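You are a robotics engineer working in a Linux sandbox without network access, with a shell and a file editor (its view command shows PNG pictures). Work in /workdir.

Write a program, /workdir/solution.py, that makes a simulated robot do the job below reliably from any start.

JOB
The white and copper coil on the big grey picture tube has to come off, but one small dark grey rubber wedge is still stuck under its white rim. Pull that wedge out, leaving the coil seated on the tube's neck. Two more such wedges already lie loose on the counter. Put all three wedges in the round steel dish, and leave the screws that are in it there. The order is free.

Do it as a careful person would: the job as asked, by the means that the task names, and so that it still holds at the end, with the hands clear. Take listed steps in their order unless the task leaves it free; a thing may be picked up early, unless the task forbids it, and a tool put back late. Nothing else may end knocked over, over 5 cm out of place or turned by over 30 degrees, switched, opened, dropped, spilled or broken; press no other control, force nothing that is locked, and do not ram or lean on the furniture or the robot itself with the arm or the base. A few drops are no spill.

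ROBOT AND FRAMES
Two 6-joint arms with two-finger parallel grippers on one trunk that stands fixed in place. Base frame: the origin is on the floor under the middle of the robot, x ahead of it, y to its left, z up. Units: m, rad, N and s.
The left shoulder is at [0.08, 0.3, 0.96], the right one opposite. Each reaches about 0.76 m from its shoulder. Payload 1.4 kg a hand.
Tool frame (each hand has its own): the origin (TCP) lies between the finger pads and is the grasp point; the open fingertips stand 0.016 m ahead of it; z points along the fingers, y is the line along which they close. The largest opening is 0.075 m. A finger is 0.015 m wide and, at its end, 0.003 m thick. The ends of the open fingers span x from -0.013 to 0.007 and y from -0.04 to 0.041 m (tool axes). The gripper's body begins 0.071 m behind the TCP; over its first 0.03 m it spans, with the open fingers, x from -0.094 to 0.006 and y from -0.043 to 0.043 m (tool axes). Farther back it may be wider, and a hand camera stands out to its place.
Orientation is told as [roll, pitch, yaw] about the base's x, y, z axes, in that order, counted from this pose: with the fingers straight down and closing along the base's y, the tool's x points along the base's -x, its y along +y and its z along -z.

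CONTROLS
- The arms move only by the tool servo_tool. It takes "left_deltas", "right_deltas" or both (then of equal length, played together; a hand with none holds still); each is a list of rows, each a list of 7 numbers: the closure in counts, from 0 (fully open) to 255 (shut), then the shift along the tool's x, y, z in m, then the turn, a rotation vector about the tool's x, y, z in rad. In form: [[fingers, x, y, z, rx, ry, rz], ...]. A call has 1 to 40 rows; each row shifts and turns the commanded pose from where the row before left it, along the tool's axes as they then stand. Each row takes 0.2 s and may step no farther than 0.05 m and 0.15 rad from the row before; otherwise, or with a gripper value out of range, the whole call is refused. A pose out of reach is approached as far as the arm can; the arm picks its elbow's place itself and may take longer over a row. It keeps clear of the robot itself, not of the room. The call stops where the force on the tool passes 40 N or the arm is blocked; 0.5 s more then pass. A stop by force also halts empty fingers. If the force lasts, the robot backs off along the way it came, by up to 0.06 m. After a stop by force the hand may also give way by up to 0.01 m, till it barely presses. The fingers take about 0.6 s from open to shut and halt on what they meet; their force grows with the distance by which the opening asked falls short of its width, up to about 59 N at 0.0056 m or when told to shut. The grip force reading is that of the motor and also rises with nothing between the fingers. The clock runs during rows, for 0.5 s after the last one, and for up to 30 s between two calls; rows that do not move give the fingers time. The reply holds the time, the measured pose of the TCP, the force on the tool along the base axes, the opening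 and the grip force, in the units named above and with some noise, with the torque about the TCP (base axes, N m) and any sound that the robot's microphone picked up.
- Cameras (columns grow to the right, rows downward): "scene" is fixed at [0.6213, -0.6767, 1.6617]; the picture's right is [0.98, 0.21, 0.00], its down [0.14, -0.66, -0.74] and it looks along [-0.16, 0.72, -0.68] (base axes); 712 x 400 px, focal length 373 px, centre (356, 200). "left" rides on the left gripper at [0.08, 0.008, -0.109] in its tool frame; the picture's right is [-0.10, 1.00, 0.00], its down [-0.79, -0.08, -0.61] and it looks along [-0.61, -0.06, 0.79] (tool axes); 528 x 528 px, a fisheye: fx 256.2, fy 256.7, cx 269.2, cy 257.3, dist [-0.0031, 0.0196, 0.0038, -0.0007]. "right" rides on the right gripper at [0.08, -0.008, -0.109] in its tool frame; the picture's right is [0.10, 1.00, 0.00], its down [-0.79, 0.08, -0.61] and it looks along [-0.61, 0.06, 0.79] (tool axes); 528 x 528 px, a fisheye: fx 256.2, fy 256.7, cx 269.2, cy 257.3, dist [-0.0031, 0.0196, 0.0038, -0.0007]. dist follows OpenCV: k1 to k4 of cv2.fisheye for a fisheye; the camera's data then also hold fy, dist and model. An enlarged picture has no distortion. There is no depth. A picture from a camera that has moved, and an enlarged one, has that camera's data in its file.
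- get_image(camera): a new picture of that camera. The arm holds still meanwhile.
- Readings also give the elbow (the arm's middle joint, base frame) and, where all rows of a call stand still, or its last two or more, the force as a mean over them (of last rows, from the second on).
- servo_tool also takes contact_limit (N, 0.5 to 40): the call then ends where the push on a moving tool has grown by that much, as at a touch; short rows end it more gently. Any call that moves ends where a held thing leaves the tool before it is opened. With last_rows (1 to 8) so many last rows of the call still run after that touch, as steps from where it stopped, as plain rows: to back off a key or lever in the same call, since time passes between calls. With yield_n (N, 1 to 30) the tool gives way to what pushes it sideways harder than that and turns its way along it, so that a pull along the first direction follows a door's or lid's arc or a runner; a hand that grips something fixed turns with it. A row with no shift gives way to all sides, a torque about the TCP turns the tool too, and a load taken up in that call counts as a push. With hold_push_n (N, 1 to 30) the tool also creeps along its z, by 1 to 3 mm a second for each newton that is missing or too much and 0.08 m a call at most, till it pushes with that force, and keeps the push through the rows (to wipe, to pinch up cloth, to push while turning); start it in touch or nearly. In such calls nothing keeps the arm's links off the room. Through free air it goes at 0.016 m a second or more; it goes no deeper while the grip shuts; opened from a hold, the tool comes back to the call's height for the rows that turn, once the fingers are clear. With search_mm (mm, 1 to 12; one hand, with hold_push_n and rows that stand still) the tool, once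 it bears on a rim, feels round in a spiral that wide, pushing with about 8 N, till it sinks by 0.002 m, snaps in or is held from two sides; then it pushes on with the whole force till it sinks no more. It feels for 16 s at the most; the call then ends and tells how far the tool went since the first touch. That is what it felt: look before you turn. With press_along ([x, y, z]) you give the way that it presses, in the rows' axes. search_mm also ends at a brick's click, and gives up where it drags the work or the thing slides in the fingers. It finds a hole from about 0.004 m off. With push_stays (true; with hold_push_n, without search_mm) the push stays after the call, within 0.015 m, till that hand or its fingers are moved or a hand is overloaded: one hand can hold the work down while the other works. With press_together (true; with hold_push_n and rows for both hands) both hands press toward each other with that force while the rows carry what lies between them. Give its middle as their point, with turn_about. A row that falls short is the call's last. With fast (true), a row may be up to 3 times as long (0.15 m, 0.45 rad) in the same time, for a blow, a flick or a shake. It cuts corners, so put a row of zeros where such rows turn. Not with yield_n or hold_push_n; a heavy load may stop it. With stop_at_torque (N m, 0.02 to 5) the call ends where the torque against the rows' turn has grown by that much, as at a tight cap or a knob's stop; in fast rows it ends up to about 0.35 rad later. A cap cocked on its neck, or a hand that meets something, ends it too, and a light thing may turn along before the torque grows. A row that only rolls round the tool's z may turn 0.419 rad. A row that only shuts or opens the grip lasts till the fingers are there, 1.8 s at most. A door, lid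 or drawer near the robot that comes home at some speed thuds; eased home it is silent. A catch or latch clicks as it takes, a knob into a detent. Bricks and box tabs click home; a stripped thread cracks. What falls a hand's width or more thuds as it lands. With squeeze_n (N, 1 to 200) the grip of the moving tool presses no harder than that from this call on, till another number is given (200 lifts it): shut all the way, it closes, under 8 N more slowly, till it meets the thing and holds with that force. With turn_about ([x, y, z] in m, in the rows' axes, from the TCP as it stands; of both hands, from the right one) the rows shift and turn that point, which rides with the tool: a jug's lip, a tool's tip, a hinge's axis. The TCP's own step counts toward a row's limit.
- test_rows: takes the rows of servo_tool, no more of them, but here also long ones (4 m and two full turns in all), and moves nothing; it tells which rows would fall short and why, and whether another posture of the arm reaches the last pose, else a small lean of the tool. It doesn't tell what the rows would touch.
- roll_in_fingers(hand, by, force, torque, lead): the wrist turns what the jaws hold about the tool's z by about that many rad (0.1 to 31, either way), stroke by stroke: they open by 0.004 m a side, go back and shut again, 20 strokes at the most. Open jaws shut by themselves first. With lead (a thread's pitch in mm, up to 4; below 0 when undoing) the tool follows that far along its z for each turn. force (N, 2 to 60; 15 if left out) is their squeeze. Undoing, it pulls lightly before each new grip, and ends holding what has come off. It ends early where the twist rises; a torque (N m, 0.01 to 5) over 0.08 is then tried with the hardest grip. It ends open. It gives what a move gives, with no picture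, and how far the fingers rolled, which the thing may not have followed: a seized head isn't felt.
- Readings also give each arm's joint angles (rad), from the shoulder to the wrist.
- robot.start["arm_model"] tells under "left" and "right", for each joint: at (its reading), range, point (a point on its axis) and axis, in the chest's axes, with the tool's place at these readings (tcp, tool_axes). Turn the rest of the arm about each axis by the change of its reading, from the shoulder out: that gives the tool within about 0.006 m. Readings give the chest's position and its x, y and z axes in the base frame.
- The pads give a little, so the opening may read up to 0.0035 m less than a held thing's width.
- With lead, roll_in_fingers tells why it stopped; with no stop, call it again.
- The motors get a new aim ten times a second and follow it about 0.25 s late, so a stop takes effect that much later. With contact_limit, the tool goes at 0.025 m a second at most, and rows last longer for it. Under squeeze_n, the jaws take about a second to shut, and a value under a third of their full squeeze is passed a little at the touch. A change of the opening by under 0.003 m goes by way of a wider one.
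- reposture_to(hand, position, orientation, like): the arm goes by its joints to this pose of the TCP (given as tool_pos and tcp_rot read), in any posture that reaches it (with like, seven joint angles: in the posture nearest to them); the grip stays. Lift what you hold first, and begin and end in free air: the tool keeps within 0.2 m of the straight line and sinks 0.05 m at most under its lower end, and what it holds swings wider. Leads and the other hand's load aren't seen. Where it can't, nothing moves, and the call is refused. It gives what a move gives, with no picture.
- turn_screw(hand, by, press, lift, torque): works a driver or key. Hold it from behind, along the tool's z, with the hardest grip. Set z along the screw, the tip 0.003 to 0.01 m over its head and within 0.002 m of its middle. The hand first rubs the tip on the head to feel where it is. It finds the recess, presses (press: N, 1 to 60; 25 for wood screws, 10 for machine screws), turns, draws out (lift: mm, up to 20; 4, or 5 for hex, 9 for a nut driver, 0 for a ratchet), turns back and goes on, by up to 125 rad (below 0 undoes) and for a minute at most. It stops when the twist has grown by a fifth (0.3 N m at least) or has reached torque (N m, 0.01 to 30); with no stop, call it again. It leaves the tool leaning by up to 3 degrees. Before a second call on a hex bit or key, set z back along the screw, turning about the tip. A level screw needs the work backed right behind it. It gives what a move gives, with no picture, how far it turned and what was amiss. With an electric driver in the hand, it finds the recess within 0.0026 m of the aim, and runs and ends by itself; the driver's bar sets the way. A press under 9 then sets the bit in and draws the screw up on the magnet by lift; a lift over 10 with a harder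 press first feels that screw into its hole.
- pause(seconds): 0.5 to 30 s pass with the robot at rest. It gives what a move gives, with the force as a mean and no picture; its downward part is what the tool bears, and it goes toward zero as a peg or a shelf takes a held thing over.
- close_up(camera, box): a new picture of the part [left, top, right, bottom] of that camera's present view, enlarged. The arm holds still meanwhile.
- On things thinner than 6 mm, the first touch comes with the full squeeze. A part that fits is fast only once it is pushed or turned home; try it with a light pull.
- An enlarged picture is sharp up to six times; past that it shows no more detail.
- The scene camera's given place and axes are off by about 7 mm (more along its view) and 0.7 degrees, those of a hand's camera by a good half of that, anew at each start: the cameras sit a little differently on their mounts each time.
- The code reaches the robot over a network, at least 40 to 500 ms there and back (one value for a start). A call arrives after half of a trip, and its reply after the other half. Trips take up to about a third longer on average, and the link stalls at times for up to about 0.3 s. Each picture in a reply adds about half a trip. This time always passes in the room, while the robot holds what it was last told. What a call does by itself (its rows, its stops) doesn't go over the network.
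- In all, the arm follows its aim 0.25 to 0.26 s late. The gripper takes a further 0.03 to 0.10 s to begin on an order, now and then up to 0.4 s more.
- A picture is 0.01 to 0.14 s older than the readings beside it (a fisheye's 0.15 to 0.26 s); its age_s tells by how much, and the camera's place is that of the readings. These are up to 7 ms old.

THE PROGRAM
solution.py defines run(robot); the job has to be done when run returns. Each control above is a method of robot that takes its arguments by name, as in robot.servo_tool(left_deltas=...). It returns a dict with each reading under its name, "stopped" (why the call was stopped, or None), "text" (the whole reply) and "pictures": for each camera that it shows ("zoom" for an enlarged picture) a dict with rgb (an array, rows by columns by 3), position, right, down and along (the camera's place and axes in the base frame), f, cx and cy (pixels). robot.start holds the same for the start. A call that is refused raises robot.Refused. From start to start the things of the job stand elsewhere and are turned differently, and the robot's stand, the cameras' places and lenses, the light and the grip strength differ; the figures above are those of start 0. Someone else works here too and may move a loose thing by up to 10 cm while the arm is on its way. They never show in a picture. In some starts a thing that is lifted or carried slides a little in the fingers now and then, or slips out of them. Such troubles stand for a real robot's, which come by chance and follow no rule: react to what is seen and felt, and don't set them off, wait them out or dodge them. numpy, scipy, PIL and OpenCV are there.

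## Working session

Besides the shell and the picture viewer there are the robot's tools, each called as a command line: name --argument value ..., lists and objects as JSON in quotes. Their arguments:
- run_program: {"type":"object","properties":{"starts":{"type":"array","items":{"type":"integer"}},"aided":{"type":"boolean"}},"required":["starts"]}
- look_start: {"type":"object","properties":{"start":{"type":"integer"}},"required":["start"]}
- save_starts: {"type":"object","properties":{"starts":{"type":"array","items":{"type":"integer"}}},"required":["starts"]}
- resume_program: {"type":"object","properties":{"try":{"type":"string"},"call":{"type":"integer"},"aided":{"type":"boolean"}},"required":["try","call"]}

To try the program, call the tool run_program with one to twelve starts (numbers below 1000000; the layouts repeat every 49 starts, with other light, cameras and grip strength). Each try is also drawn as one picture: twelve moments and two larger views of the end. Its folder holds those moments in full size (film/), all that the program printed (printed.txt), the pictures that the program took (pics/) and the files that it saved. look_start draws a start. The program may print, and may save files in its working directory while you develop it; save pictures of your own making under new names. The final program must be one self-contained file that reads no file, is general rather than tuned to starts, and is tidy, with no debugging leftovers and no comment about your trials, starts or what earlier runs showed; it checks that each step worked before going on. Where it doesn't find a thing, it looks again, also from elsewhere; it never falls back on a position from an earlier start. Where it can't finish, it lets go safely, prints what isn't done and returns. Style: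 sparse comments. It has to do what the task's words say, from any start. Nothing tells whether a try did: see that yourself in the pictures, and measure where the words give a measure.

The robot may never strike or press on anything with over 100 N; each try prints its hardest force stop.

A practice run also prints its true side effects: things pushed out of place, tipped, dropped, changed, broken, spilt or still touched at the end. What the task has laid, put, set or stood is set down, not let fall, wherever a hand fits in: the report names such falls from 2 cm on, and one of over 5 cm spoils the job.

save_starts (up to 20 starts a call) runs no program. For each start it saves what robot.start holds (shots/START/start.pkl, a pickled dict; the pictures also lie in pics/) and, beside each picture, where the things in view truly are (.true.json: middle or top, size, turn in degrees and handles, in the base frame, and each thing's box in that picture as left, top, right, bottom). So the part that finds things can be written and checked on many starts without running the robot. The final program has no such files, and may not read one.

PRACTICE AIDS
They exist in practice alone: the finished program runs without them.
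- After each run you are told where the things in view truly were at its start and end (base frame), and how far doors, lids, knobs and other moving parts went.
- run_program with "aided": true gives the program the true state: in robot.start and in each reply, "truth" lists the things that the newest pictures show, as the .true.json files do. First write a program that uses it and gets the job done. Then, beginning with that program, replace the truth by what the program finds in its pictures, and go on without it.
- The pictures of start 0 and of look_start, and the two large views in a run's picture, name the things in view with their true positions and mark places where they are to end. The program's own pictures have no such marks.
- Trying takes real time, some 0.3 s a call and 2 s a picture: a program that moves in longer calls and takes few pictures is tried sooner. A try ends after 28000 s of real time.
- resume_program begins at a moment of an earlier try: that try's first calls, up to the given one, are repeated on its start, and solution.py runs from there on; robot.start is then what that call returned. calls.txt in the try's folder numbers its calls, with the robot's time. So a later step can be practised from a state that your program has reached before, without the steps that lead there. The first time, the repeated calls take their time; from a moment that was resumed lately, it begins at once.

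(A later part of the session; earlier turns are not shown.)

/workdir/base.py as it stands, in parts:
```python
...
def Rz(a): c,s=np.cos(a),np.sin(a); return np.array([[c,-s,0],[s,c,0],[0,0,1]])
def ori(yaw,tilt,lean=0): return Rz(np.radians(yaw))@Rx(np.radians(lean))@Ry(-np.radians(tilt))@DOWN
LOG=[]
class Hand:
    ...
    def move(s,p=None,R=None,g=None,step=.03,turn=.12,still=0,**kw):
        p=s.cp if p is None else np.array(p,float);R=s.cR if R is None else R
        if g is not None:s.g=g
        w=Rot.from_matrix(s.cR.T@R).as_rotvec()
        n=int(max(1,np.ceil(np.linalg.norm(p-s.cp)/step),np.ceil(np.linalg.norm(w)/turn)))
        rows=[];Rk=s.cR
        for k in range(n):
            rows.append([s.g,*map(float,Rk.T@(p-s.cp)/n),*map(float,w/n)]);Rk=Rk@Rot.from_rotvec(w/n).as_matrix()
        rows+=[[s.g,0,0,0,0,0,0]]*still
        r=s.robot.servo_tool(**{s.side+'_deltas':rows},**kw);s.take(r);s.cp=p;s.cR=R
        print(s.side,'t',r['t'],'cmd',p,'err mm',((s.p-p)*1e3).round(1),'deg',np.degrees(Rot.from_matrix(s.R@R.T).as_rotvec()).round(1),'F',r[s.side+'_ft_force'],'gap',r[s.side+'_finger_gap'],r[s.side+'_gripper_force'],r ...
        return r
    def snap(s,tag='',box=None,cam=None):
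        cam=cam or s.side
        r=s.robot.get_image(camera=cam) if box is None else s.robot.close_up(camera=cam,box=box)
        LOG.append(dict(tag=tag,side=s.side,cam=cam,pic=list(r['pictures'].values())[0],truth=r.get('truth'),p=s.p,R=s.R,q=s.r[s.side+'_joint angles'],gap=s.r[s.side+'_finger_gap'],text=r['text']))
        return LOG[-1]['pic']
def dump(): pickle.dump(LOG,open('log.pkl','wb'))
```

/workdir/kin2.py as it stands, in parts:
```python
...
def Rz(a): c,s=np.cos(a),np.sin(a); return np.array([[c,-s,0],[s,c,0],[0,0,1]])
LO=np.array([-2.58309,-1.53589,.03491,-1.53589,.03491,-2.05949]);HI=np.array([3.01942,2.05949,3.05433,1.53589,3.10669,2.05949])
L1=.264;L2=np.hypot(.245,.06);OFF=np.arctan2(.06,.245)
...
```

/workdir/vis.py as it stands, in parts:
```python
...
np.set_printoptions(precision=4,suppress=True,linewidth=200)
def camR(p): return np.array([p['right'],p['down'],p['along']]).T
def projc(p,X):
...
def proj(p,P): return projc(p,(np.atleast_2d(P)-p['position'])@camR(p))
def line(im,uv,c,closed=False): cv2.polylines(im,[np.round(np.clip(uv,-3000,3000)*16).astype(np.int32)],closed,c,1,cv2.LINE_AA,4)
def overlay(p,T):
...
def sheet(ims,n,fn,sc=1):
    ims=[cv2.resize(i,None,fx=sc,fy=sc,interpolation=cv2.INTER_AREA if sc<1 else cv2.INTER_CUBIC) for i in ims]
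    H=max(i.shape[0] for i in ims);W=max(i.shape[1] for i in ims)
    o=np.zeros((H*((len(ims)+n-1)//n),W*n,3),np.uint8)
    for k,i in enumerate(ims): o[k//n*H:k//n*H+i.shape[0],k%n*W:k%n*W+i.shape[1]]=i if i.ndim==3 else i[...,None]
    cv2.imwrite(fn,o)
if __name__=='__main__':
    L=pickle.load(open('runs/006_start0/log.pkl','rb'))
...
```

View /workdir/v/a.png

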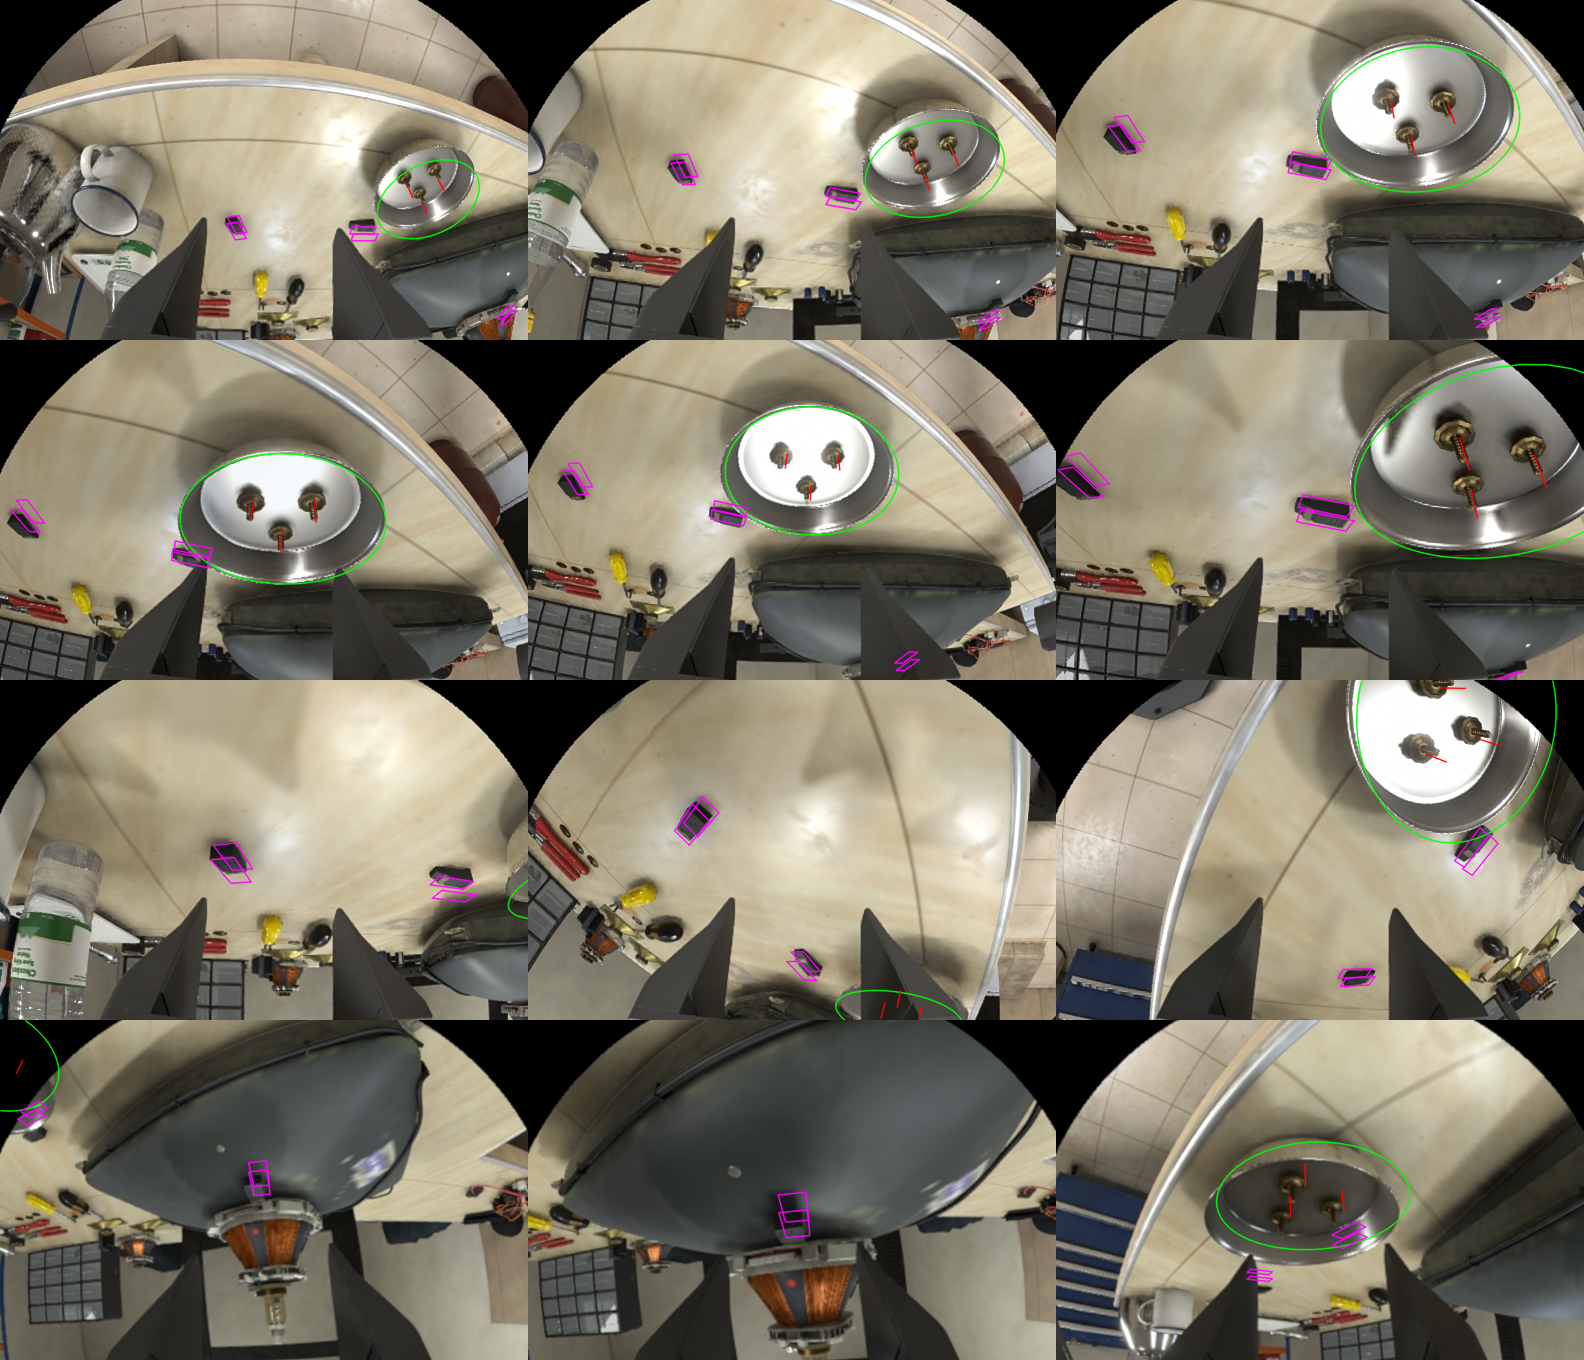

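```bash
cd /workdir; python3 - <<'E'
s=open('kin2.py').read()
ik=s[s.index('LO=np.array'):s.index("if __name__")]
v=open('vis.py').read()
pr=v[v.index('def camR'):v.index('def line')]
b=open('base.py').read()
b=b.replace("LOG=[]",ik+pr+"LOG=[];MOV=[]")
b=b.replace("        w=Rot.from_matrix(s.cR.T@R)","        q,d=ik(s.side,p,R)\n        if q is None or d>.513 or (q<LO).any() or (q>HI).any(): print('UNREACH',p,d,q);return None\n        w=Rot.from_matrix(s.cR.T@R)")
b=b.replace("        return r\n    def snap","        MOV.append((s.side,q,np.array(r[s.side+'_joint angles'])[[0,1,3,4,5,6]],ik(s.side,s.p,s.R)[0]))\n        return r\n    def zoom(s,tag,P,h=65):\n        pic=s.snap(tag+'f');u,v=np.clip(proj(pic,P)[0],h,527-h);return s.snap(tag,[int(u-h),int(v-h),int(u+h),int(v+h)])\n    def snap")
b=b.replace("pickle.dump(LOG,open('log.pkl','wb'))","pickle.dump(LOG,open('log.pkl','wb'));pickle.dump(MOV,open('mov.pkl','wb'))")
b=b.replace("        print(s.side,'t'","        if VERB: print(s.side,'t'")+"VERB=0\n"
open('base.py','w').write(b)
E
cat > body.py <<'E'
def run(robot):
    T=robot.start['truth'];f=lambda n:[t for t in T if t['name']==n]
    h=Hand(robot,'right');l=Hand(robot,'left')
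    sc=robot.start['pictures']['scene']
    for t in f('rubber wedge')+f('steel parts dish'):
        k=34 if t['name'][0]=='r' else 55
        u,v=proj(sc,t['centre'])[0];u=np.clip(u,k,711-k);v=np.clip(v,k,399-k)
        h.snap('s'+t['name'][0],[int(u-k),int(v-k),int(u+k),int(v+k)],'scene')
    h.move(h.cp+[0,0,.12],ori(0,5));h.move((.42,-.28,1.05),ori(0,15))
    W=[t for t in f('rubber wedge') if not t['tilt']];D=np.array(f('steel parts dish')[0]['centre'])
    for w in W:
        c=np.array(w['centre']);az=np.degrees(np.arctan2(c[1]+.3,c[0]-.06))
        for roll,tilt,back in [(0,35,.07),(0,40,.04),(-50,35,.06),(-100,30,.06),(0,35,.08),(50,35,.07)]:
            R=ori(az,tilt)@Rz(np.radians(roll))
            if h.move(c+R@np.array([.3,0,-1])*back+[0,0,.015],R): h.zoom('w',c,55)
        h.move((.5,-.25,1.05),ori(0,25))
    h.move((.5,-.27,.97),ori(0,15))
    for g in (0,100,160,255):
        h.move(g=g,still=2);h.snap(f'g{g}',[180,170,360,350])
    h.move((.5,-.25,1.05),ori(0,25),g=0)
    az=np.degrees(np.arctan2(D[1]+.3,D[0]-.06))
    for tilt,z in((30,.13),(30,.08),(30,.05)):
        R=ori(az,tilt)
        if h.move(D+[0,0,z],R): h.zoom('d',D,130)
    h.move(h.cp+[0,0,.07]);h.move((.35,-.3,1.03),ori(0,10))
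    l.move(l.cp+[0,0,.12],ori(0,5));l.move((.36,.3,1.12),ori(0,30))
    c=np.array([t for t in f('rubber wedge') if t['tilt']][0]['centre'])
    for dx,dy,dz,yaw,tilt in [(-.16,-.03,.12,13,50),(-.08,-.02,.08,13,58),(-.05,-.01,.05,13,58),(-.03,-.007,.035,13,58),(-.06,.04,.06,-25,55),(-.08,-.06,.07,30,60)]:
        if l.move(c+[dx,dy,dz],ori(yaw,tilt)): l.zoom('k',c,55)
    az=np.degrees(np.arctan2(D[1]-.3,D[0]-.06))
    l.move(D+[0,.1,.2],ori(az,50))
    for tilt,z in((45,.13),(40,.08),(40,.05)):
        R=ori(az,tilt)
        if l.move(D+[-.01,.01,z],R): l.zoom('d',D,130)
    for g in (0,100,160,255):
        l.move(g=g,still=2);l.snap(f'g{g}',[180,170,360,350])
    dump()
E
cat base.py body.py > solution.py
```

```text
(no output)
```

run_program --starts '[11,27,2]' --aided true

```text
start 11: the program ran to its end; ended at 88 s after 99 calls; force stops 0; side effects: none; picture: runs/007_start11/film.png
truly, at the start (base frame, m): rubber wedge middle [0.651, 0.219, 1.05], turned -167.0 degrees; steel parts dish middle [0.52, -0.06, 0.921], turned -90.0 degrees; rubber wedge middle [0.627, -0.158, 0.907], turned -95.0 degrees; rubber wedge middle [0.578, -0.282, 0.906], turned -139.0 degrees; enamel mug middle [0.52, -0.455, 0.94], turned -180.0 degrees; tube screw middle [0.52, -0.086, 0.925], turned -90.0 degrees; tube screw middle [0.497, -0.047, 0.925], turned -10.0 degrees; tube screw middle [0.543, -0.047, 0.925], turned -50.0 degrees; water bottle middle [0.64, -0.455, 1.006], turned -90.0 degrees; stove kettle middle [0.545, -0.605, 1.012], turned 180.0 degrees; kettle lid middle [0.528, -0.605, 1.037], turned 180.0 degrees; lid middle [0.64, -0.455, 1.11], turned -90.0 degrees; picture tube middle [0.766, 0.25, 1.066], turned -60.0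 degrees
truly, at the end (base frame, m): rubber wedge middle [0.651, 0.219, 1.05], turned -167.0 degrees; steel parts dish middle [0.52, -0.06, 0.921], turned -90.0 degrees; rubber wedge middle [0.627, -0.158, 0.907], turned -95.0 degrees; rubber wedge middle [0.578, -0.282, 0.906], turned -139.0 degrees; tube screw middle [0.497, -0.047, 0.925], turned -10.0 degrees; tube screw middle [0.543, -0.047, 0.925], turned -50.0 degrees; tube screw middle [0.52, -0.086, 0.925], turned -90.0 degrees; enamel mug middle [0.52, -0.455, 0.94], turned -180.0 degrees; water bottle middle [0.64, -0.455, 1.006], turned -90.0 degrees; lid middle [0.64, -0.455, 1.11], turned -90.0 degrees; kettle lid middle [0.528, -0.605, 1.037], turned 180.0 degrees; stove kettle middle [0.545, -0.605, 1.012], turned 180.0 degrees; picture tube middle [0.766, 0.25, 1.066], turned -60.0 degrees; deflection yoke middle [0.74, 0.24, 1.11], turned -60.0 degrees; flat screwdriver middle [0.928, -0.18, 0.912], turned 0.0 degrees; cross-head screwdriver middle [0.903, -0.26, 0.913], turned 0.0 degrees
UNREACH [ 0.52  -0.06   1.051] 0.52613430343706 None
UNREACH [ 0.52  -0.06   1.041] 0.5200931832022219 None

start 27: the program ran to its end; ended at 78 s after 93 calls; force stops 0; side effects: none; picture: runs/007_start27/film.png
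truly, at the start (base frame, m): rubber wedge middle [0.651, 0.169, 1.05], turned -167.0 degrees; steel parts dish middle [0.52, -0.11, 0.921], turned -90.0 degrees; rubber wedge middle [0.6, -0.239, 0.907], turned 145.0 degrees; rubber wedge middle [0.581, -0.35, 0.906], turned -111.0 degrees; tube screw middle [0.52, -0.136, 0.925], turned -90.0 degrees; tube screw middle [0.497, -0.097, 0.925], turned -10.0 degrees; enamel mug middle [0.52, -0.505, 0.94], turned -180.0 degrees; tube screw middle [0.543, -0.097, 0.925], turned -50.0 degrees; water bottle middle [0.64, -0.505, 1.006], turned -90.0 degrees; stove kettle middle [0.545, -0.655, 1.012], turned 180.0 degrees; kettle lid middle [0.528, -0.655, 1.037], turned 180.0 degrees
truly, at the end (base frame, m): rubber wedge middle [0.651, 0.169, 1.05], turned -167.0 degrees; steel parts dish middle [0.52, -0.11, 0.921], turned -90.0 degrees; rubber wedge middle [0.551, -0.206, 0.907], turned 140.0 degrees; rubber wedge middle [0.581, -0.35, 0.906], turned -111.0 degrees; tube screw middle [0.497, -0.097, 0.925], turned -10.0 degrees; tube screw middle [0.543, -0.097, 0.925], turned -50.0 degrees; tube screw middle [0.52, -0.136, 0.925], turned -90.0 degrees; enamel mug middle [0.52, -0.505, 0.94], turned -180.0 degrees; water bottle middle [0.64, -0.505, 1.006], turned -90.0 degrees; lid middle [0.64, -0.505, 1.11], turned -90.0 degrees; picture tube middle [0.766, 0.2, 1.066], turned -60.0 degrees; deflection yoke middle [0.74, 0.19, 1.11], turned -60.0 degrees; kettle lid middle [0.528, -0.655, 1.037], turned 180.0 degrees; flat screwdriver middle [0.928, -0.23, 0.912], turned 0.0 degrees; cross-head screwdriver middle [0.903, -0.31, 0.913], turned 0.0 degrees; stove kettle middle [0.545, -0.655, 1.012], turned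 180.0 degrees
UNREACH [0.571 0.109 1.12 ] 0.5320829200124072 None
UNREACH [ 0.52  -0.01   1.121] 0.5165665047654259 None
UNREACH [ 0.51  -0.1    1.051] 0.5308443721821792 None
UNREACH [ 0.51  -0.1    1.001] 0.5263393959200349 None

start 2: the program ran to its end; ended at 83 s after 103 calls; force stops 0; side effects: none; picture: runs/007_start2/film.png
truly, at the start (base frame, m): rubber wedge middle [0.601, 0.219, 1.05], turned -167.0 degrees; steel parts dish middle [0.47, -0.06, 0.921], turned -90.0 degrees; rubber wedge middle [0.563, -0.247, 0.907], turned 171.0 degrees; rubber wedge middle [0.639, -0.201, 0.906], turned 118.0 degrees; enamel mug middle [0.47, -0.455, 0.94], turned -180.0 degrees; tube screw middle [0.47, -0.086, 0.925], turned -90.0 degrees; tube screw middle [0.447, -0.047, 0.925], turned -10.0 degrees; tube screw middle [0.493, -0.047, 0.925], turned -50.0 degrees; water bottle middle [0.59, -0.455, 1.006], turned -90.0 degrees; stove kettle middle [0.495, -0.605, 1.012], turned 180.0 degrees; kettle lid middle [0.478, -0.605, 1.037], turned 180.0 degrees; picture tube middle [0.716, 0.25, 1.066], turned -60.0 degrees; lid middle [0.59, -0.455, 1.11], turned -90.0 degrees; deflection yoke middle [0.69, 0.24, 1.11], turned -60.0 degrees; degaussing lead middle [0.729, 0.301, 1.006]
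truly, at the end (base frame, m): rubber wedge middle [0.601, 0.219, 1.05], turned -167.0 degrees; steel parts dish middle [0.47, -0.06, 0.921], turned -90.0 degrees; rubber wedge middle [0.619, -0.323, 0.907], turned 177.0 degrees; rubber wedge middle [0.639, -0.201, 0.906], turned 118.0 degrees; tube screw middle [0.447, -0.047, 0.925], turned -10.0 degrees; tube screw middle [0.493, -0.047, 0.925], turned -50.0 degrees; tube screw middle [0.47, -0.086, 0.925], turned -90.0 degrees; enamel mug middle [0.47, -0.455, 0.94], turned -180.0 degrees; water bottle middle [0.59, -0.455, 1.006], turned -90.0 degrees; lid middle [0.59, -0.455, 1.11], turned -90.0 degrees; kettle lid middle [0.478, -0.605, 1.037], turned 180.0 degrees; stove kettle middle [0.495, -0.605, 1.012], turned 180.0 degrees; picture tube middle [0.716, 0.25, 1.066], turned -60.0 degrees; deflection yoke middle [0.69, 0.24, 1.11], turned -60.0 degrees; yoke clamp screw middle [0.694, 0.214, 1.159], turned to 0.0 degrees (shut 0.0, open 1080.0); flat screwdriver middle [0.878, -0.18, 0.912], turned 0.0 degrees
truly, parts that move: yoke clamp screw turns from 0 (shut) to 1080 (open) degrees: 0 at the start, 0 to 0 on the way, 0 at the end
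```

```bash
cd /workdir; ls runs; df -h . | tail -1
```

```text
002_start1
005_start0
005_start6
006_start0
007_start11
007_start2
007_start27
/dev/vda        252G  1.9G   80G   3% /
```

```bash
cd /workdir; cat > show.py <<'E'
import sys
from vis import *
run,tags,n,sc,out=sys.argv[1],sys.argv[2].split(','),int(sys.argv[3]),float(sys.argv[4]),sys.argv[5]
L=pickle.load(open(f'runs/{run}/log.pkl','rb'))
ims=[]
for i,e in enumerate(L):
    if e['tag'] in tags or str(i) in tags:
        im=e['pic']['rgb'][...,::-1].copy();cv2.putText(im,f"{i} {e['tag']}",(3,18),0,.6,(0,255,255),2);ims.append(im)
sheet(ims,n,out,sc)
E
python3 show.py 007_start11 w 4 .75 v/a.png; python3 show.py 007_start11 k,d,g0,g160,g255 4 .75 v/b.png
python3 - <<'E'
import pickle,numpy as np
np.set_printoptions(precision=1,suppress=True,linewidth=200)
for r in('007_start11','007_start2'):
  M=pickle.load(open(f'/workdir/runs/{r}/mov.pkl','rb'))
  prev=None
  for side,qc,qr,qi in M[:22]:
    if prev is not None: print(side[0],'dq',(qc-prev)*1e3,'err',(qi-qc)*1e3)
    prev=qc
E
```

```text
r dq [  55.6  328.3 -569.2   66.7   14.4   53.7] err [-4.3  2.6 -4.1  2.9 -7.2 -8. ]
r dq [ 189.8  302.8  -26.7 -625.5  -14.4  -53.7] err [ -2.7 -16.3  15.8   7.3   2.1   8.8]
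r dq [   0.    16.4  100.7 -204.4    0.     0. ] err [ -4.3 -17.   -2.8   7.9  -0.7   3.9]
r dq [  42.5  -13.5  -58.7  159.9   24.4 -837.9] err [-3.9  9.8 -2.1 -4.3 -6.5  2.5]
r dq [  12.2   23.2  -46.4  110.8    3.  -860.1] err [ -0.5 -11.5  10.3  -5.3  -0.8   5.8]
r dq [ -54.7  -63.6   38.4  -62.8  -27.3 1697.9] err [ 5.3 11.2 -1.2  1.8  0.3 -6.8]
r dq [-38.2   6.4  34.3 -40.3 -21.9 841.4] err [ 2.3  5.2 11.4 -6.7  6.6 -6.5]
r dq [ -85.7  -83.1 -284.9  544.9   73.1 -731.2] err [ 2.   9.  13.  -2.  -4.8  6.5]
r dq [ -86.7 -167.7  638.3 -648.   -51.2 -110.2] err [ 3.3 10.5 -5.5  7.8  7.8  4.2]
r dq [   0.    30.8   86.4 -204.5    0.     0. ] err [  0.4 -13.4  -2.1   1.6   3.4   1.6]
r dq [  49.5  -21.7  -51.8  161.3   28.4 -832.1] err [ -3.4  12.1   6.4 -16.3  -4.9   5.4]
r dq [  14.2   17.7  -33.1  103.     3.5 -858. ] err [ -0.8  -4.9  14.5 -14.2  -1.    5. ]
r dq [ -63.7  -60.6   17.8  -45.4  -31.8 1690.1] err [ 2.3 11.9 -3.5  2.4  1.4 -8.2]
r dq [-44.6  11.1  29.8 -40.4 -25.6 836.1] err [  5.8   0.6 -10.9   8.1   9.7  -5.8]
r dq [ 131.3  190.4 -687.4  673.9   76.8 -726. ] err [ -1.1 -13.3  17.3  -9.5   2.    6.8]
r dq [-53.3 106.5 132.8 -66.9 -33.6 -44.3] err [  3.9  -5.  -15.1   4.4   8.6   1.5]
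r dq [0. 0. 0. 0. 0. 0.] err [  3.9  -5.6 -13.7   3.6   8.6   1.6]
r dq [0. 0. 0. 0. 0. 0.] err [  2.9  -0.7 -16.7   5.7   8.    0.6]
r dq [0. 0. 0. 0. 0. 0.] err [  4.    3.6 -18.8   7.6  10.    1.8]
r dq [0. 0. 0. 0. 0. 0.] err [  2.    3.2 -18.1   7.1   6.1   1.8]
r dq [  53.3 -106.5 -132.8   66.9   33.6   44.3] err [ 0.9  7.1  6.3 -5.9  0.6 -5.2]
r dq [  53.   322.6 -563.1   66.4   14.2   51.2] err [-1.4 -8.5  5.3 -4.2 -3.5 -3.4]
r dq [  49.4  -27.9  455.8 -777.3  -14.4  -53.7] err [-2.   1.9 -4.4  4.4  2.8  4. ]
r dq [   0.    32.    86.6 -205.8    0.     0. ] err [ -2.7 -14.7  -4.4  10.1   0.8   1. ]
r dq [  51.1  -22.4  -52.1  162.4   29.3 -830.8] err [-4.1 14.3 -1.7 -8.3 -6.1  6.7]
r dq [  14.7   17.4  -31.9  102.1    3.6 -857.5] err [ -3.8  -4.7  13.3 -10.8  -4.6   6.4]
r dq [ -65.8  -60.5   14.8  -42.4  -32.9 1688.4] err [ 3.5  7.3 -0.7  3.2  4.4 -3.8]
r dq [-46.   11.5  29.9 -40.8 -26.4 834.9] err [ 1.3 -1.3 -4.6  5.2  1.4 -6.4]
r dq [  62.5  238.7 -746.4  684.5   77.6 -724.8] err [ -0.7 -13.2  13.2  -7.1  -2.7   7.2]
r dq [  47.9  128.   198.2 -503.6  -51.2 -110.2] err [ -2.6 -14.9  -2.5   9.2   3.9   5.5]
r dq [   0.    16.   101.2 -204.5    0.     0. ] err [ -0.5 -17.1   0.5   7.8   4.5   5.2]
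r dq [  42.2  -13.2  -58.9  159.9   24.2 -838.1] err [-3.   7.1  5.2 -9.1 -3.4  2.4]
r dq [  12.1   23.6  -47.3  111.3    3.  -860.2] err [ -1.8 -13.1  13.4 -11.6  -4.8   3.8]
r dq [ -54.4  -64.1   40.   -63.8  -27.2 1698.2] err [ 2.8  9.2  2.4  2.3  0.  -7.3]
r dq [-38.    6.2  34.4 -40.3 -21.8 841.6] err [ 3.9  1.3  3.   4.1  5.6 -6. ]
r dq [  -9.9  -96.4 -267.6  541.1   73.  -731.4] err [-1.2  1.9 12.3 -7.2 -3.3 -0.7]
r dq [-53.3 106.5 132.8 -66.9 -33.6 -44.3] err [  2.5 -13.9   0.8   6.7  10.7   4.3]
r dq [0. 0. 0. 0. 0. 0.] err [  3.3 -14.5   2.9   5.3  12.9   5. ]
r dq [0. 0. 0. 0. 0. 0.] err [  2.7 -11.5  -0.5   7.3   9.2  -0.4]
r dq [0. 0. 0. 0. 0. 0.] err [  2.5 -11.6   0.1   6.9   9.4   0.4]
r dq [0. 0. 0. 0. 0. 0.] err [  2.4 -11.1  -0.2   6.7   9.4   0.3]
r dq [  53.3 -106.5 -132.8   66.9   33.6   44.3] err [ 1.   8.6 11.5 -5.7  0.2 -6.5]
```

View /workdir/v/a.png

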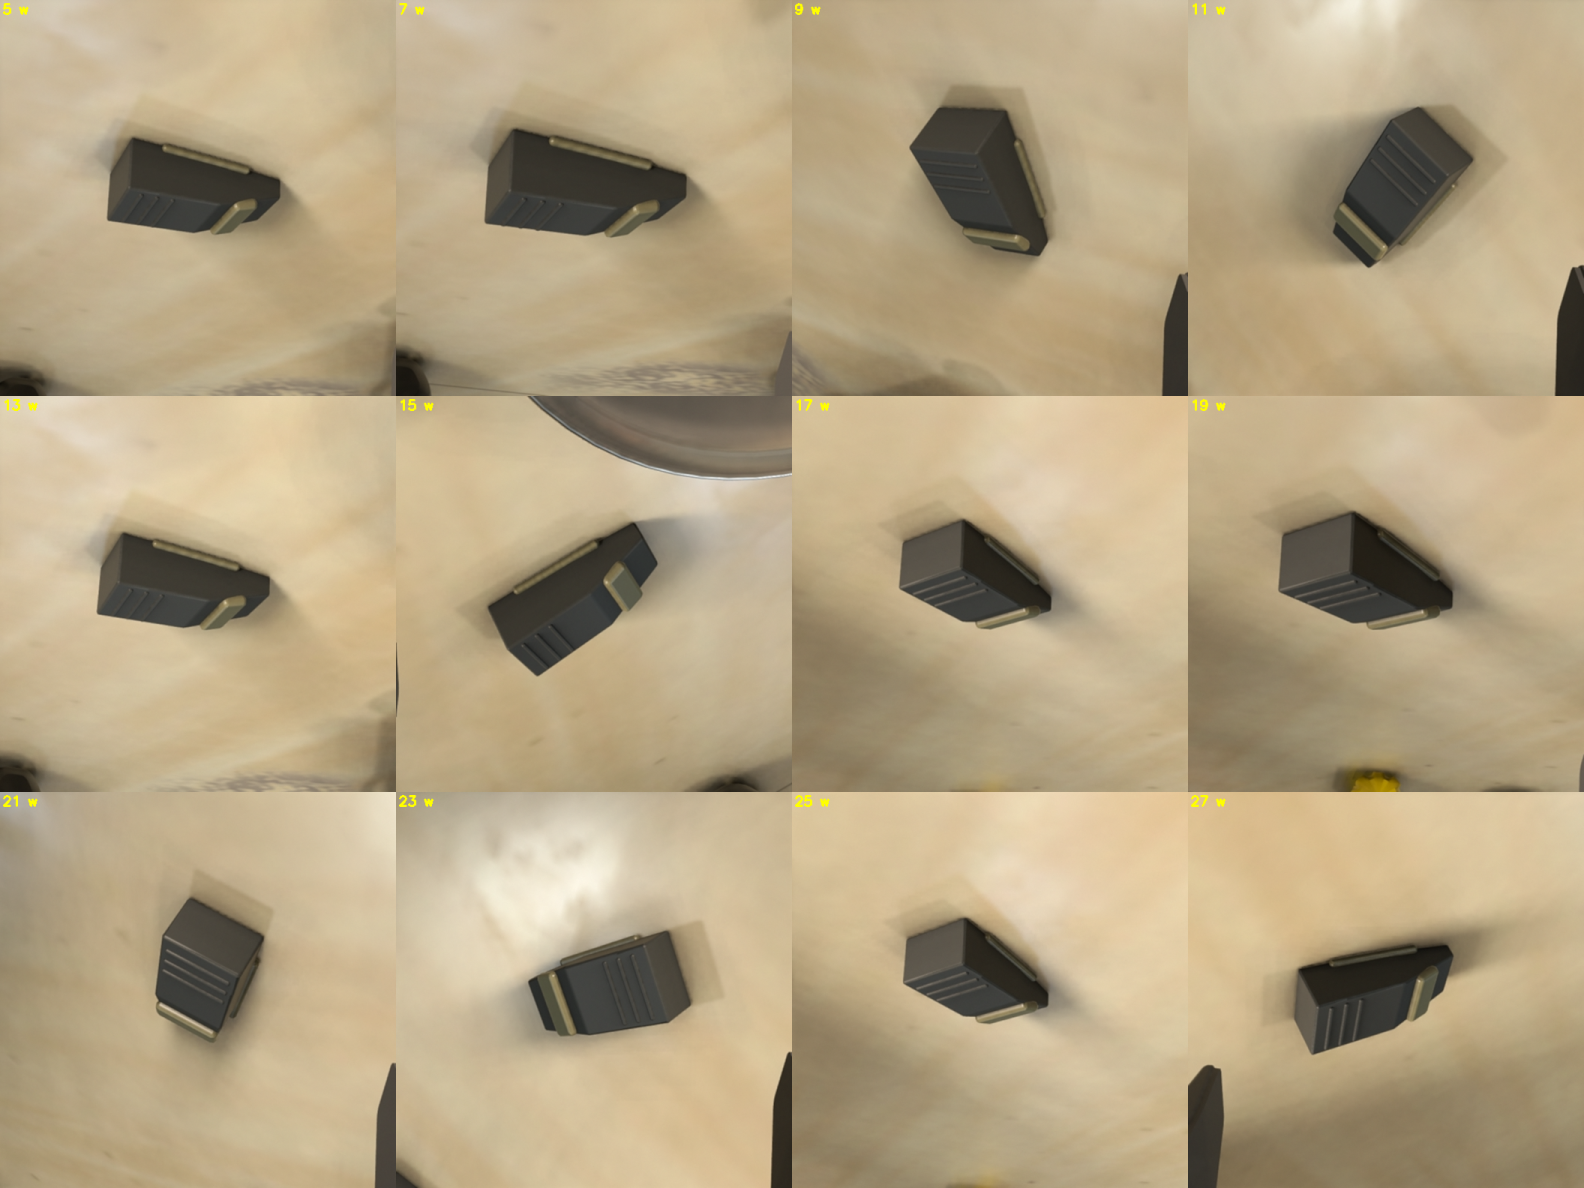

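View /workdir/v/b.png

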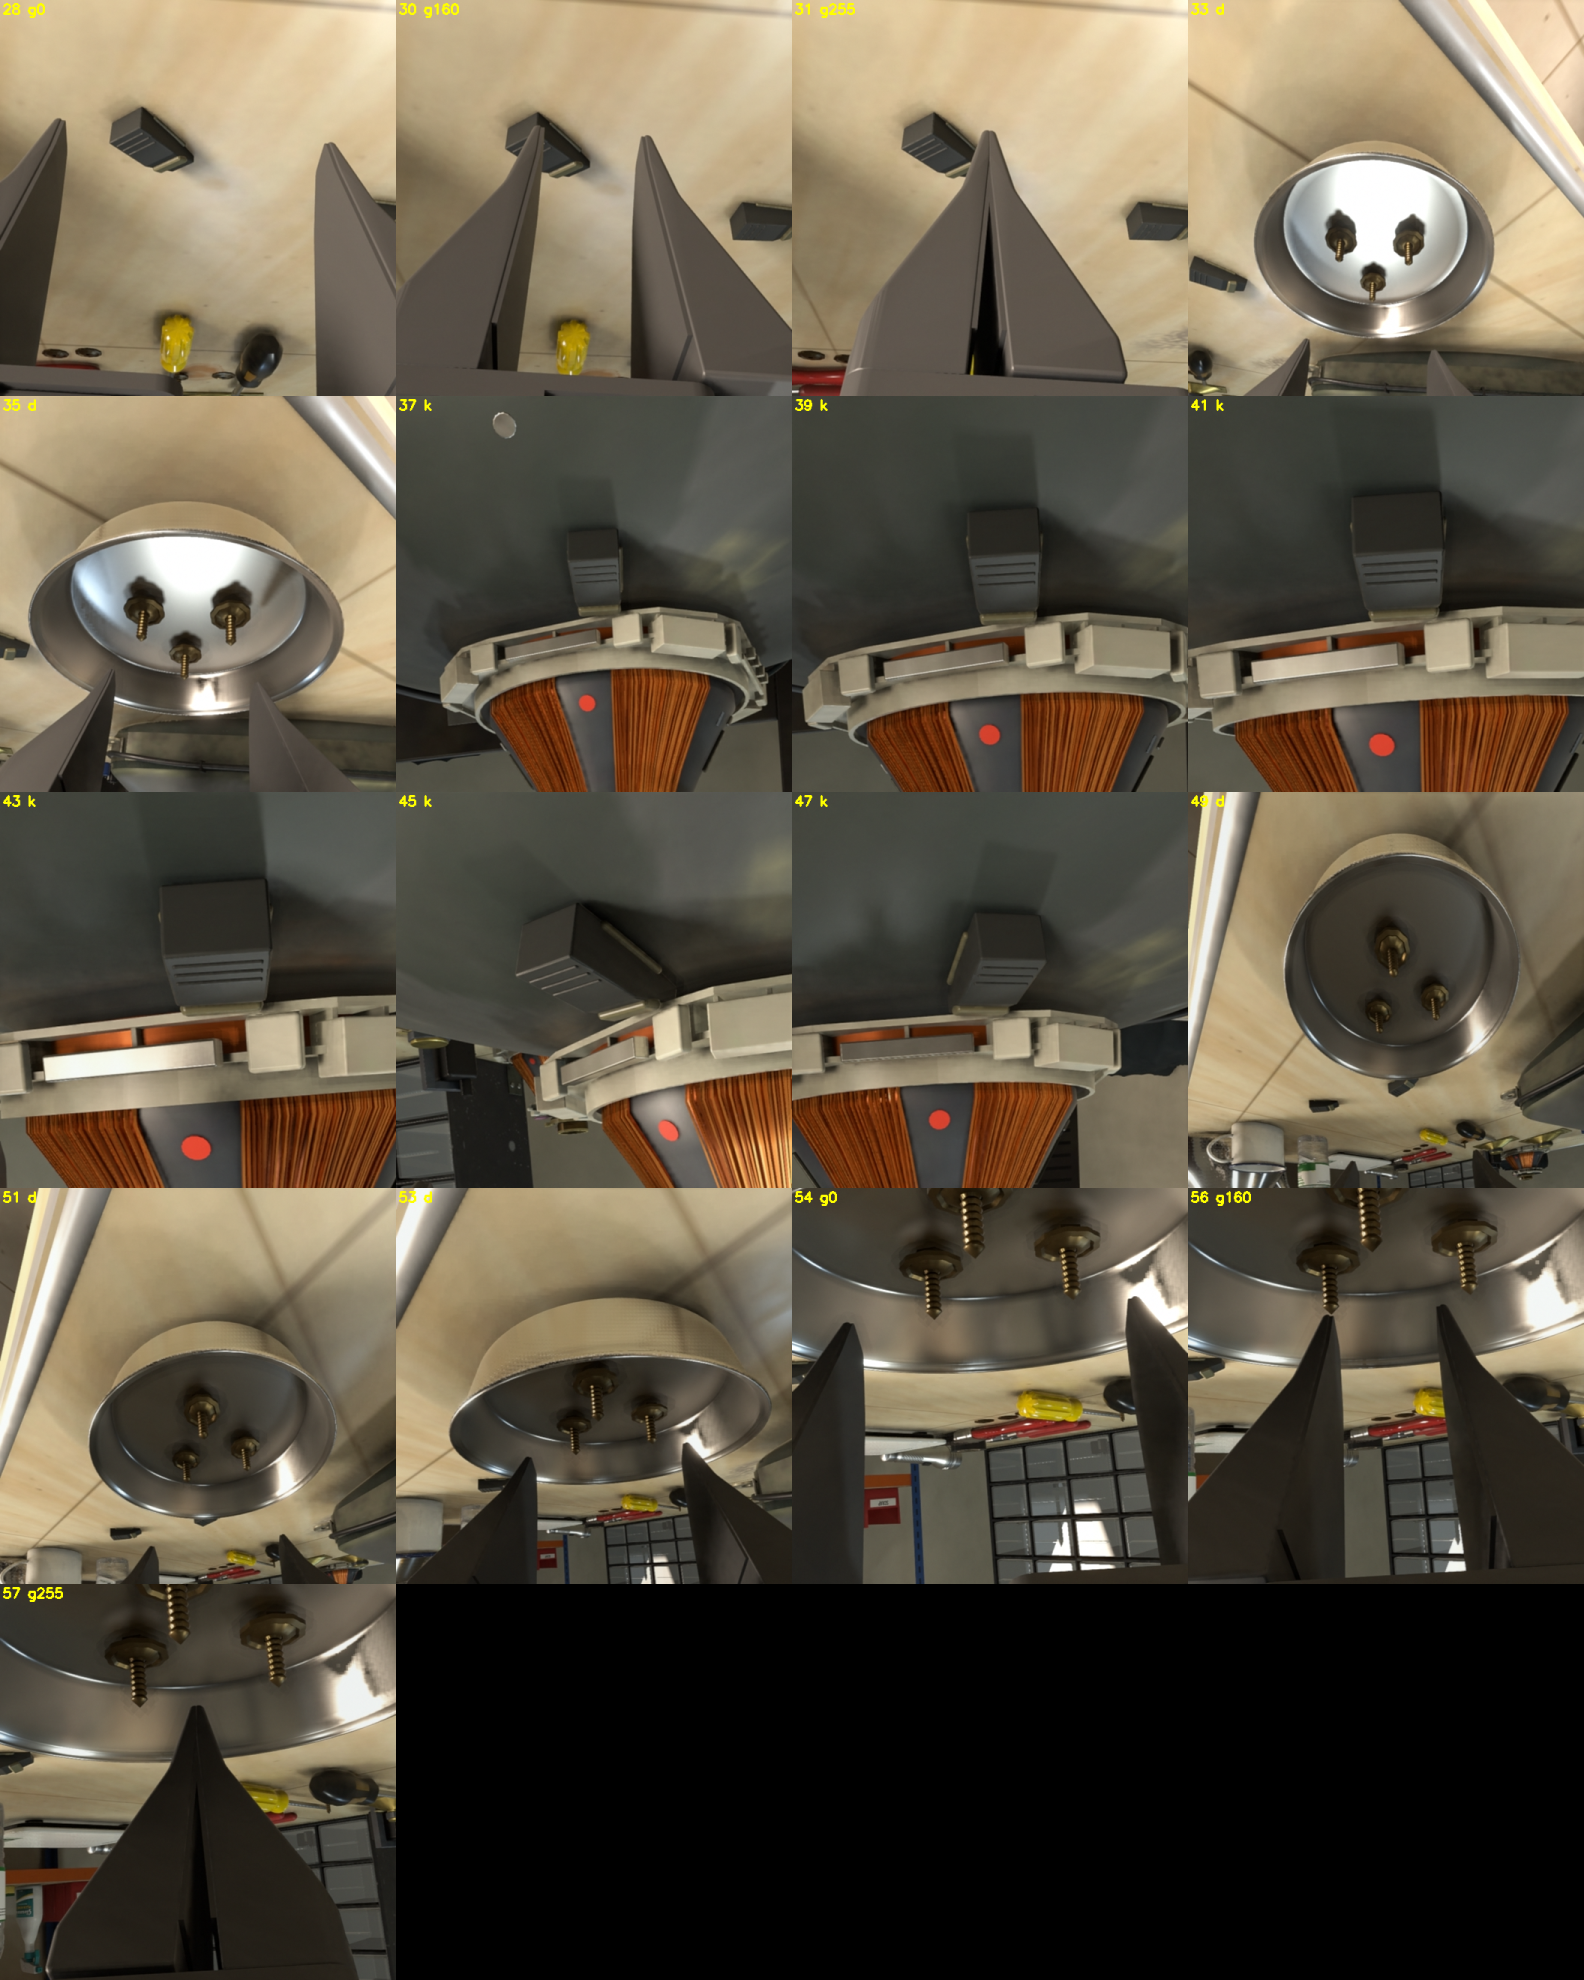

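```bash
cd /workdir; cat > crop.py <<'E'
from vis import *
L=pickle.load(open('runs/007_start11/log.pkl','rb'))
ims=[]
for i,(x,y) in {7:(110,140),15:(100,150),23:(150,160),27:(120,180)}.items():
    im=L[i]['pic']['rgb'][y:y+220,x:x+290,::-1]
    im=cv2.resize((255*(im/255.)**.7).astype(np.uint8),None,fx=2.7,fy=2.7,interpolation=cv2.INTER_CUBIC);ims.append(im)
sheet(ims,2,'v/a.png')
E
python3 crop.py
```

```text
(no output)
```

View /workdir/v/a.png

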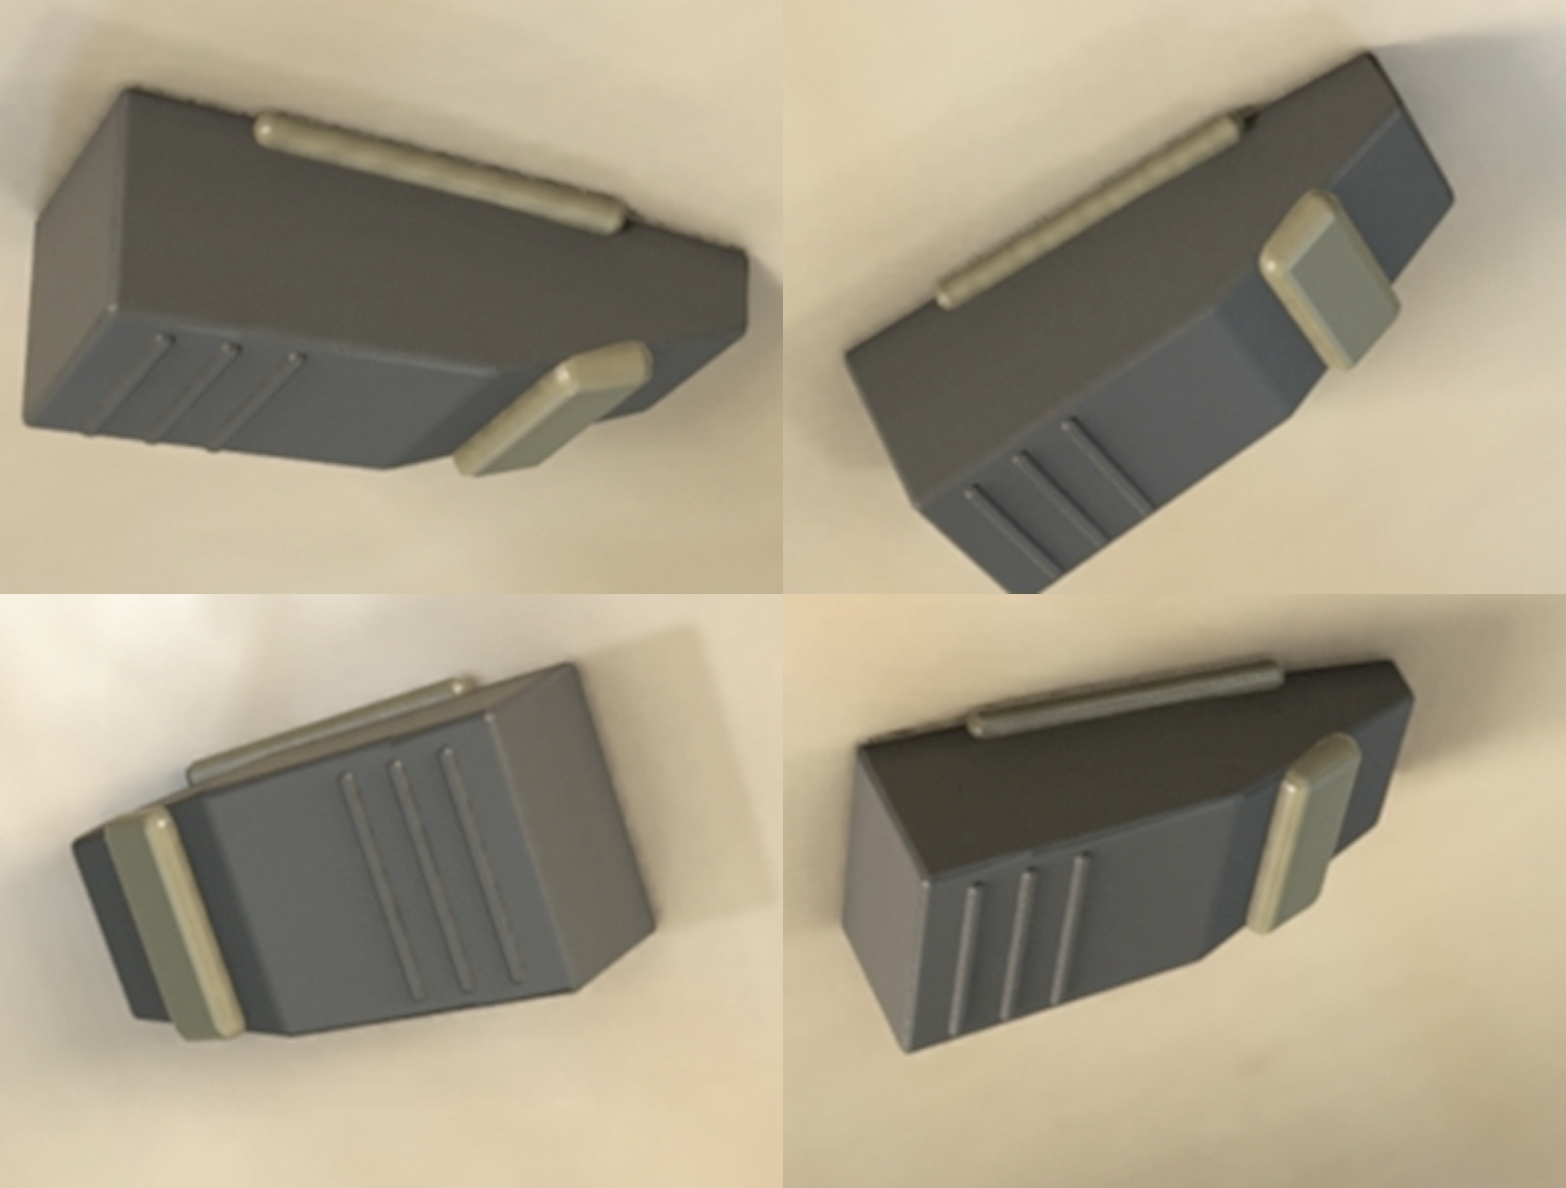

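```bash
cd /workdir; cat > ba0.py <<'E'
from vis import *
from scipy.optimize import least_squares
L=pickle.load(open('runs/007_start11/log.pkl','rb'))
W=[t for t in L[0]['truth'] if t['name']=='rubber wedge' and not t['tilt']]
obs={7:((110,140),0,{'TB-':(127,88),'TB+':(37,218),'TT-':(115,310),'TT+':(22,425),'K-':(497,370),'K+':(388,470),'NB-':(749,254),'NT-':(747,332),'NT+':(645,410),'R1-':(168,340),'R2-':(232,349),'R3-':(297,358),'R1+':(88,432),'R2+':(150,440),'R3+':(213,449),'P1-':(256,126),'P2-':(628,219),'B1-':(570,385),'B2-':(652,378),'B1+':(465,476),'B2+':(540,464)}),
15:((100,150),0,{'TB-':(61,354),'TT-':(134,510),'K-':(430,308),'K+':(509,415),'NB-':(589,50),'NT-':(619,110),'NT+':(673,200),'R1-':(185,489),'R2-':(234,456),'R3-':(283,421),'P1-':(156,300),'P2-':(457,122),'B1-':(495,265),'B2-':(547,200),'B1+':(562,371),'B2+':(620,308)}),
23:((150,160),1,{'TB+':(576,67),'TB-':(658,334),'TT+':(490,119),'TT-':(576,397),'K+':(203,204),'K-':(290,442),'NT+':(70,249),'NT-':(135,426),'R1+':(445,155),'R2+':(395,167),'R3+':(345,180),'R1-':(519,388),'R2-':(468,397),'R3-':(420,407),'P1+':(474,88),'P2+':(188,180),'B1+':(150,215),'B1-':(226,444),'B2+':(104,232),'B2-':(182,446)}),
27:((120,180),1,{'TB-':(76,152),'TB+':(58,328),'TT-':(142,288),'TT+':(123,460),'K-':(460,201),'K+':(418,367),'NB-':(611,65),'NT-':(632,102),'NT+':(596,230),'R1-':(193,290),'R2-':(247,275),'R3-':(300,260),'R1+':(171,440),'R2+':(222,426),'R3+':(272,410),'P1-':(186,132),'P2-':(501,78),'B1-':(517,185),'B1+':(480,341),'B2-':(578,150),'B2+':(536,305)})}
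names=['TB','TT','K','NB','NT','R1','R2','R3','P1','P2','B1','B2']
init=np.array([[21,8.5,0],[21,8.5,13],[-5,8.5,13],[-21,7,0],[-21,7,5],[18,7,13],[14,7,13],[10,7,13],[12,9.5,1],[-11,9.5,1],[-9,8,12],[-14,8,9]],float)
def res(x):
    M=x[:36].reshape(12,3);r=[]
    for k,(i,(o,wi,pts)) in enumerate(obs.items()):
        d=x[36+6*k:42+6*k];w=W[wi];R=Rot.from_rotvec(d[:3]).as_matrix()@Rz(np.radians(w['yaw']));c=np.array([*w['centre'][:2],.9])+d[3:]
        for n,uv in pts.items():
            P=M[names.index(n[:-1])]*[1,1 if n[-1]=='+' else -1,1]*1e-3
            r+=list(proj(L[i]['pic'],c+R@P)[0]-(np.array(uv)/2.7+o))
    r+=[100*(M[0,0]-21),100*M[0,2],100*(M[3,0]+21),100*M[3,2]]
    return r
s=least_squares(res,np.r_[init.ravel(),np.zeros(24)]);print(np.std(s.fun))
for n,m in zip(names,s.x[:36].reshape(12,3)):print(n,m.round(2))
for d in s.x[36:].reshape(4,6):print(np.degrees(d[:3]).round(1),(d[3:]*1e3).round(1))
E
python3 ba0.py
```

```text
0.9882596608533764
TB [21.    9.34  0.  ]
TT [21.18  9.33 13.26]
K [-2.85  8.82 12.01]
NB [-21.    6.1   0. ]
NT [-20.5    6.9    5.35]
R1 [17.5   7.97 13.53]
R2 [13.51  7.97 13.35]
R3 [ 9.46  7.97 13.13]
P1 [13.24  9.68  0.7 ]
P2 [-10.99   8.95   1.19]
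B1 [-7.96  8.36 11.61]
B2 [-13.46   8.22   9.81]
[-1.9  1.8  0.8] [ 6.8  0.8 -6.2]
[-1.4  2.   0.8] [ 6.3 -3.6 -7.9]
[-1.4  1.6  0.4] [  4.1   4.1 -11.9]
[-1.2  1.5  1.2] [  6.5  -4.5 -11.2]
```

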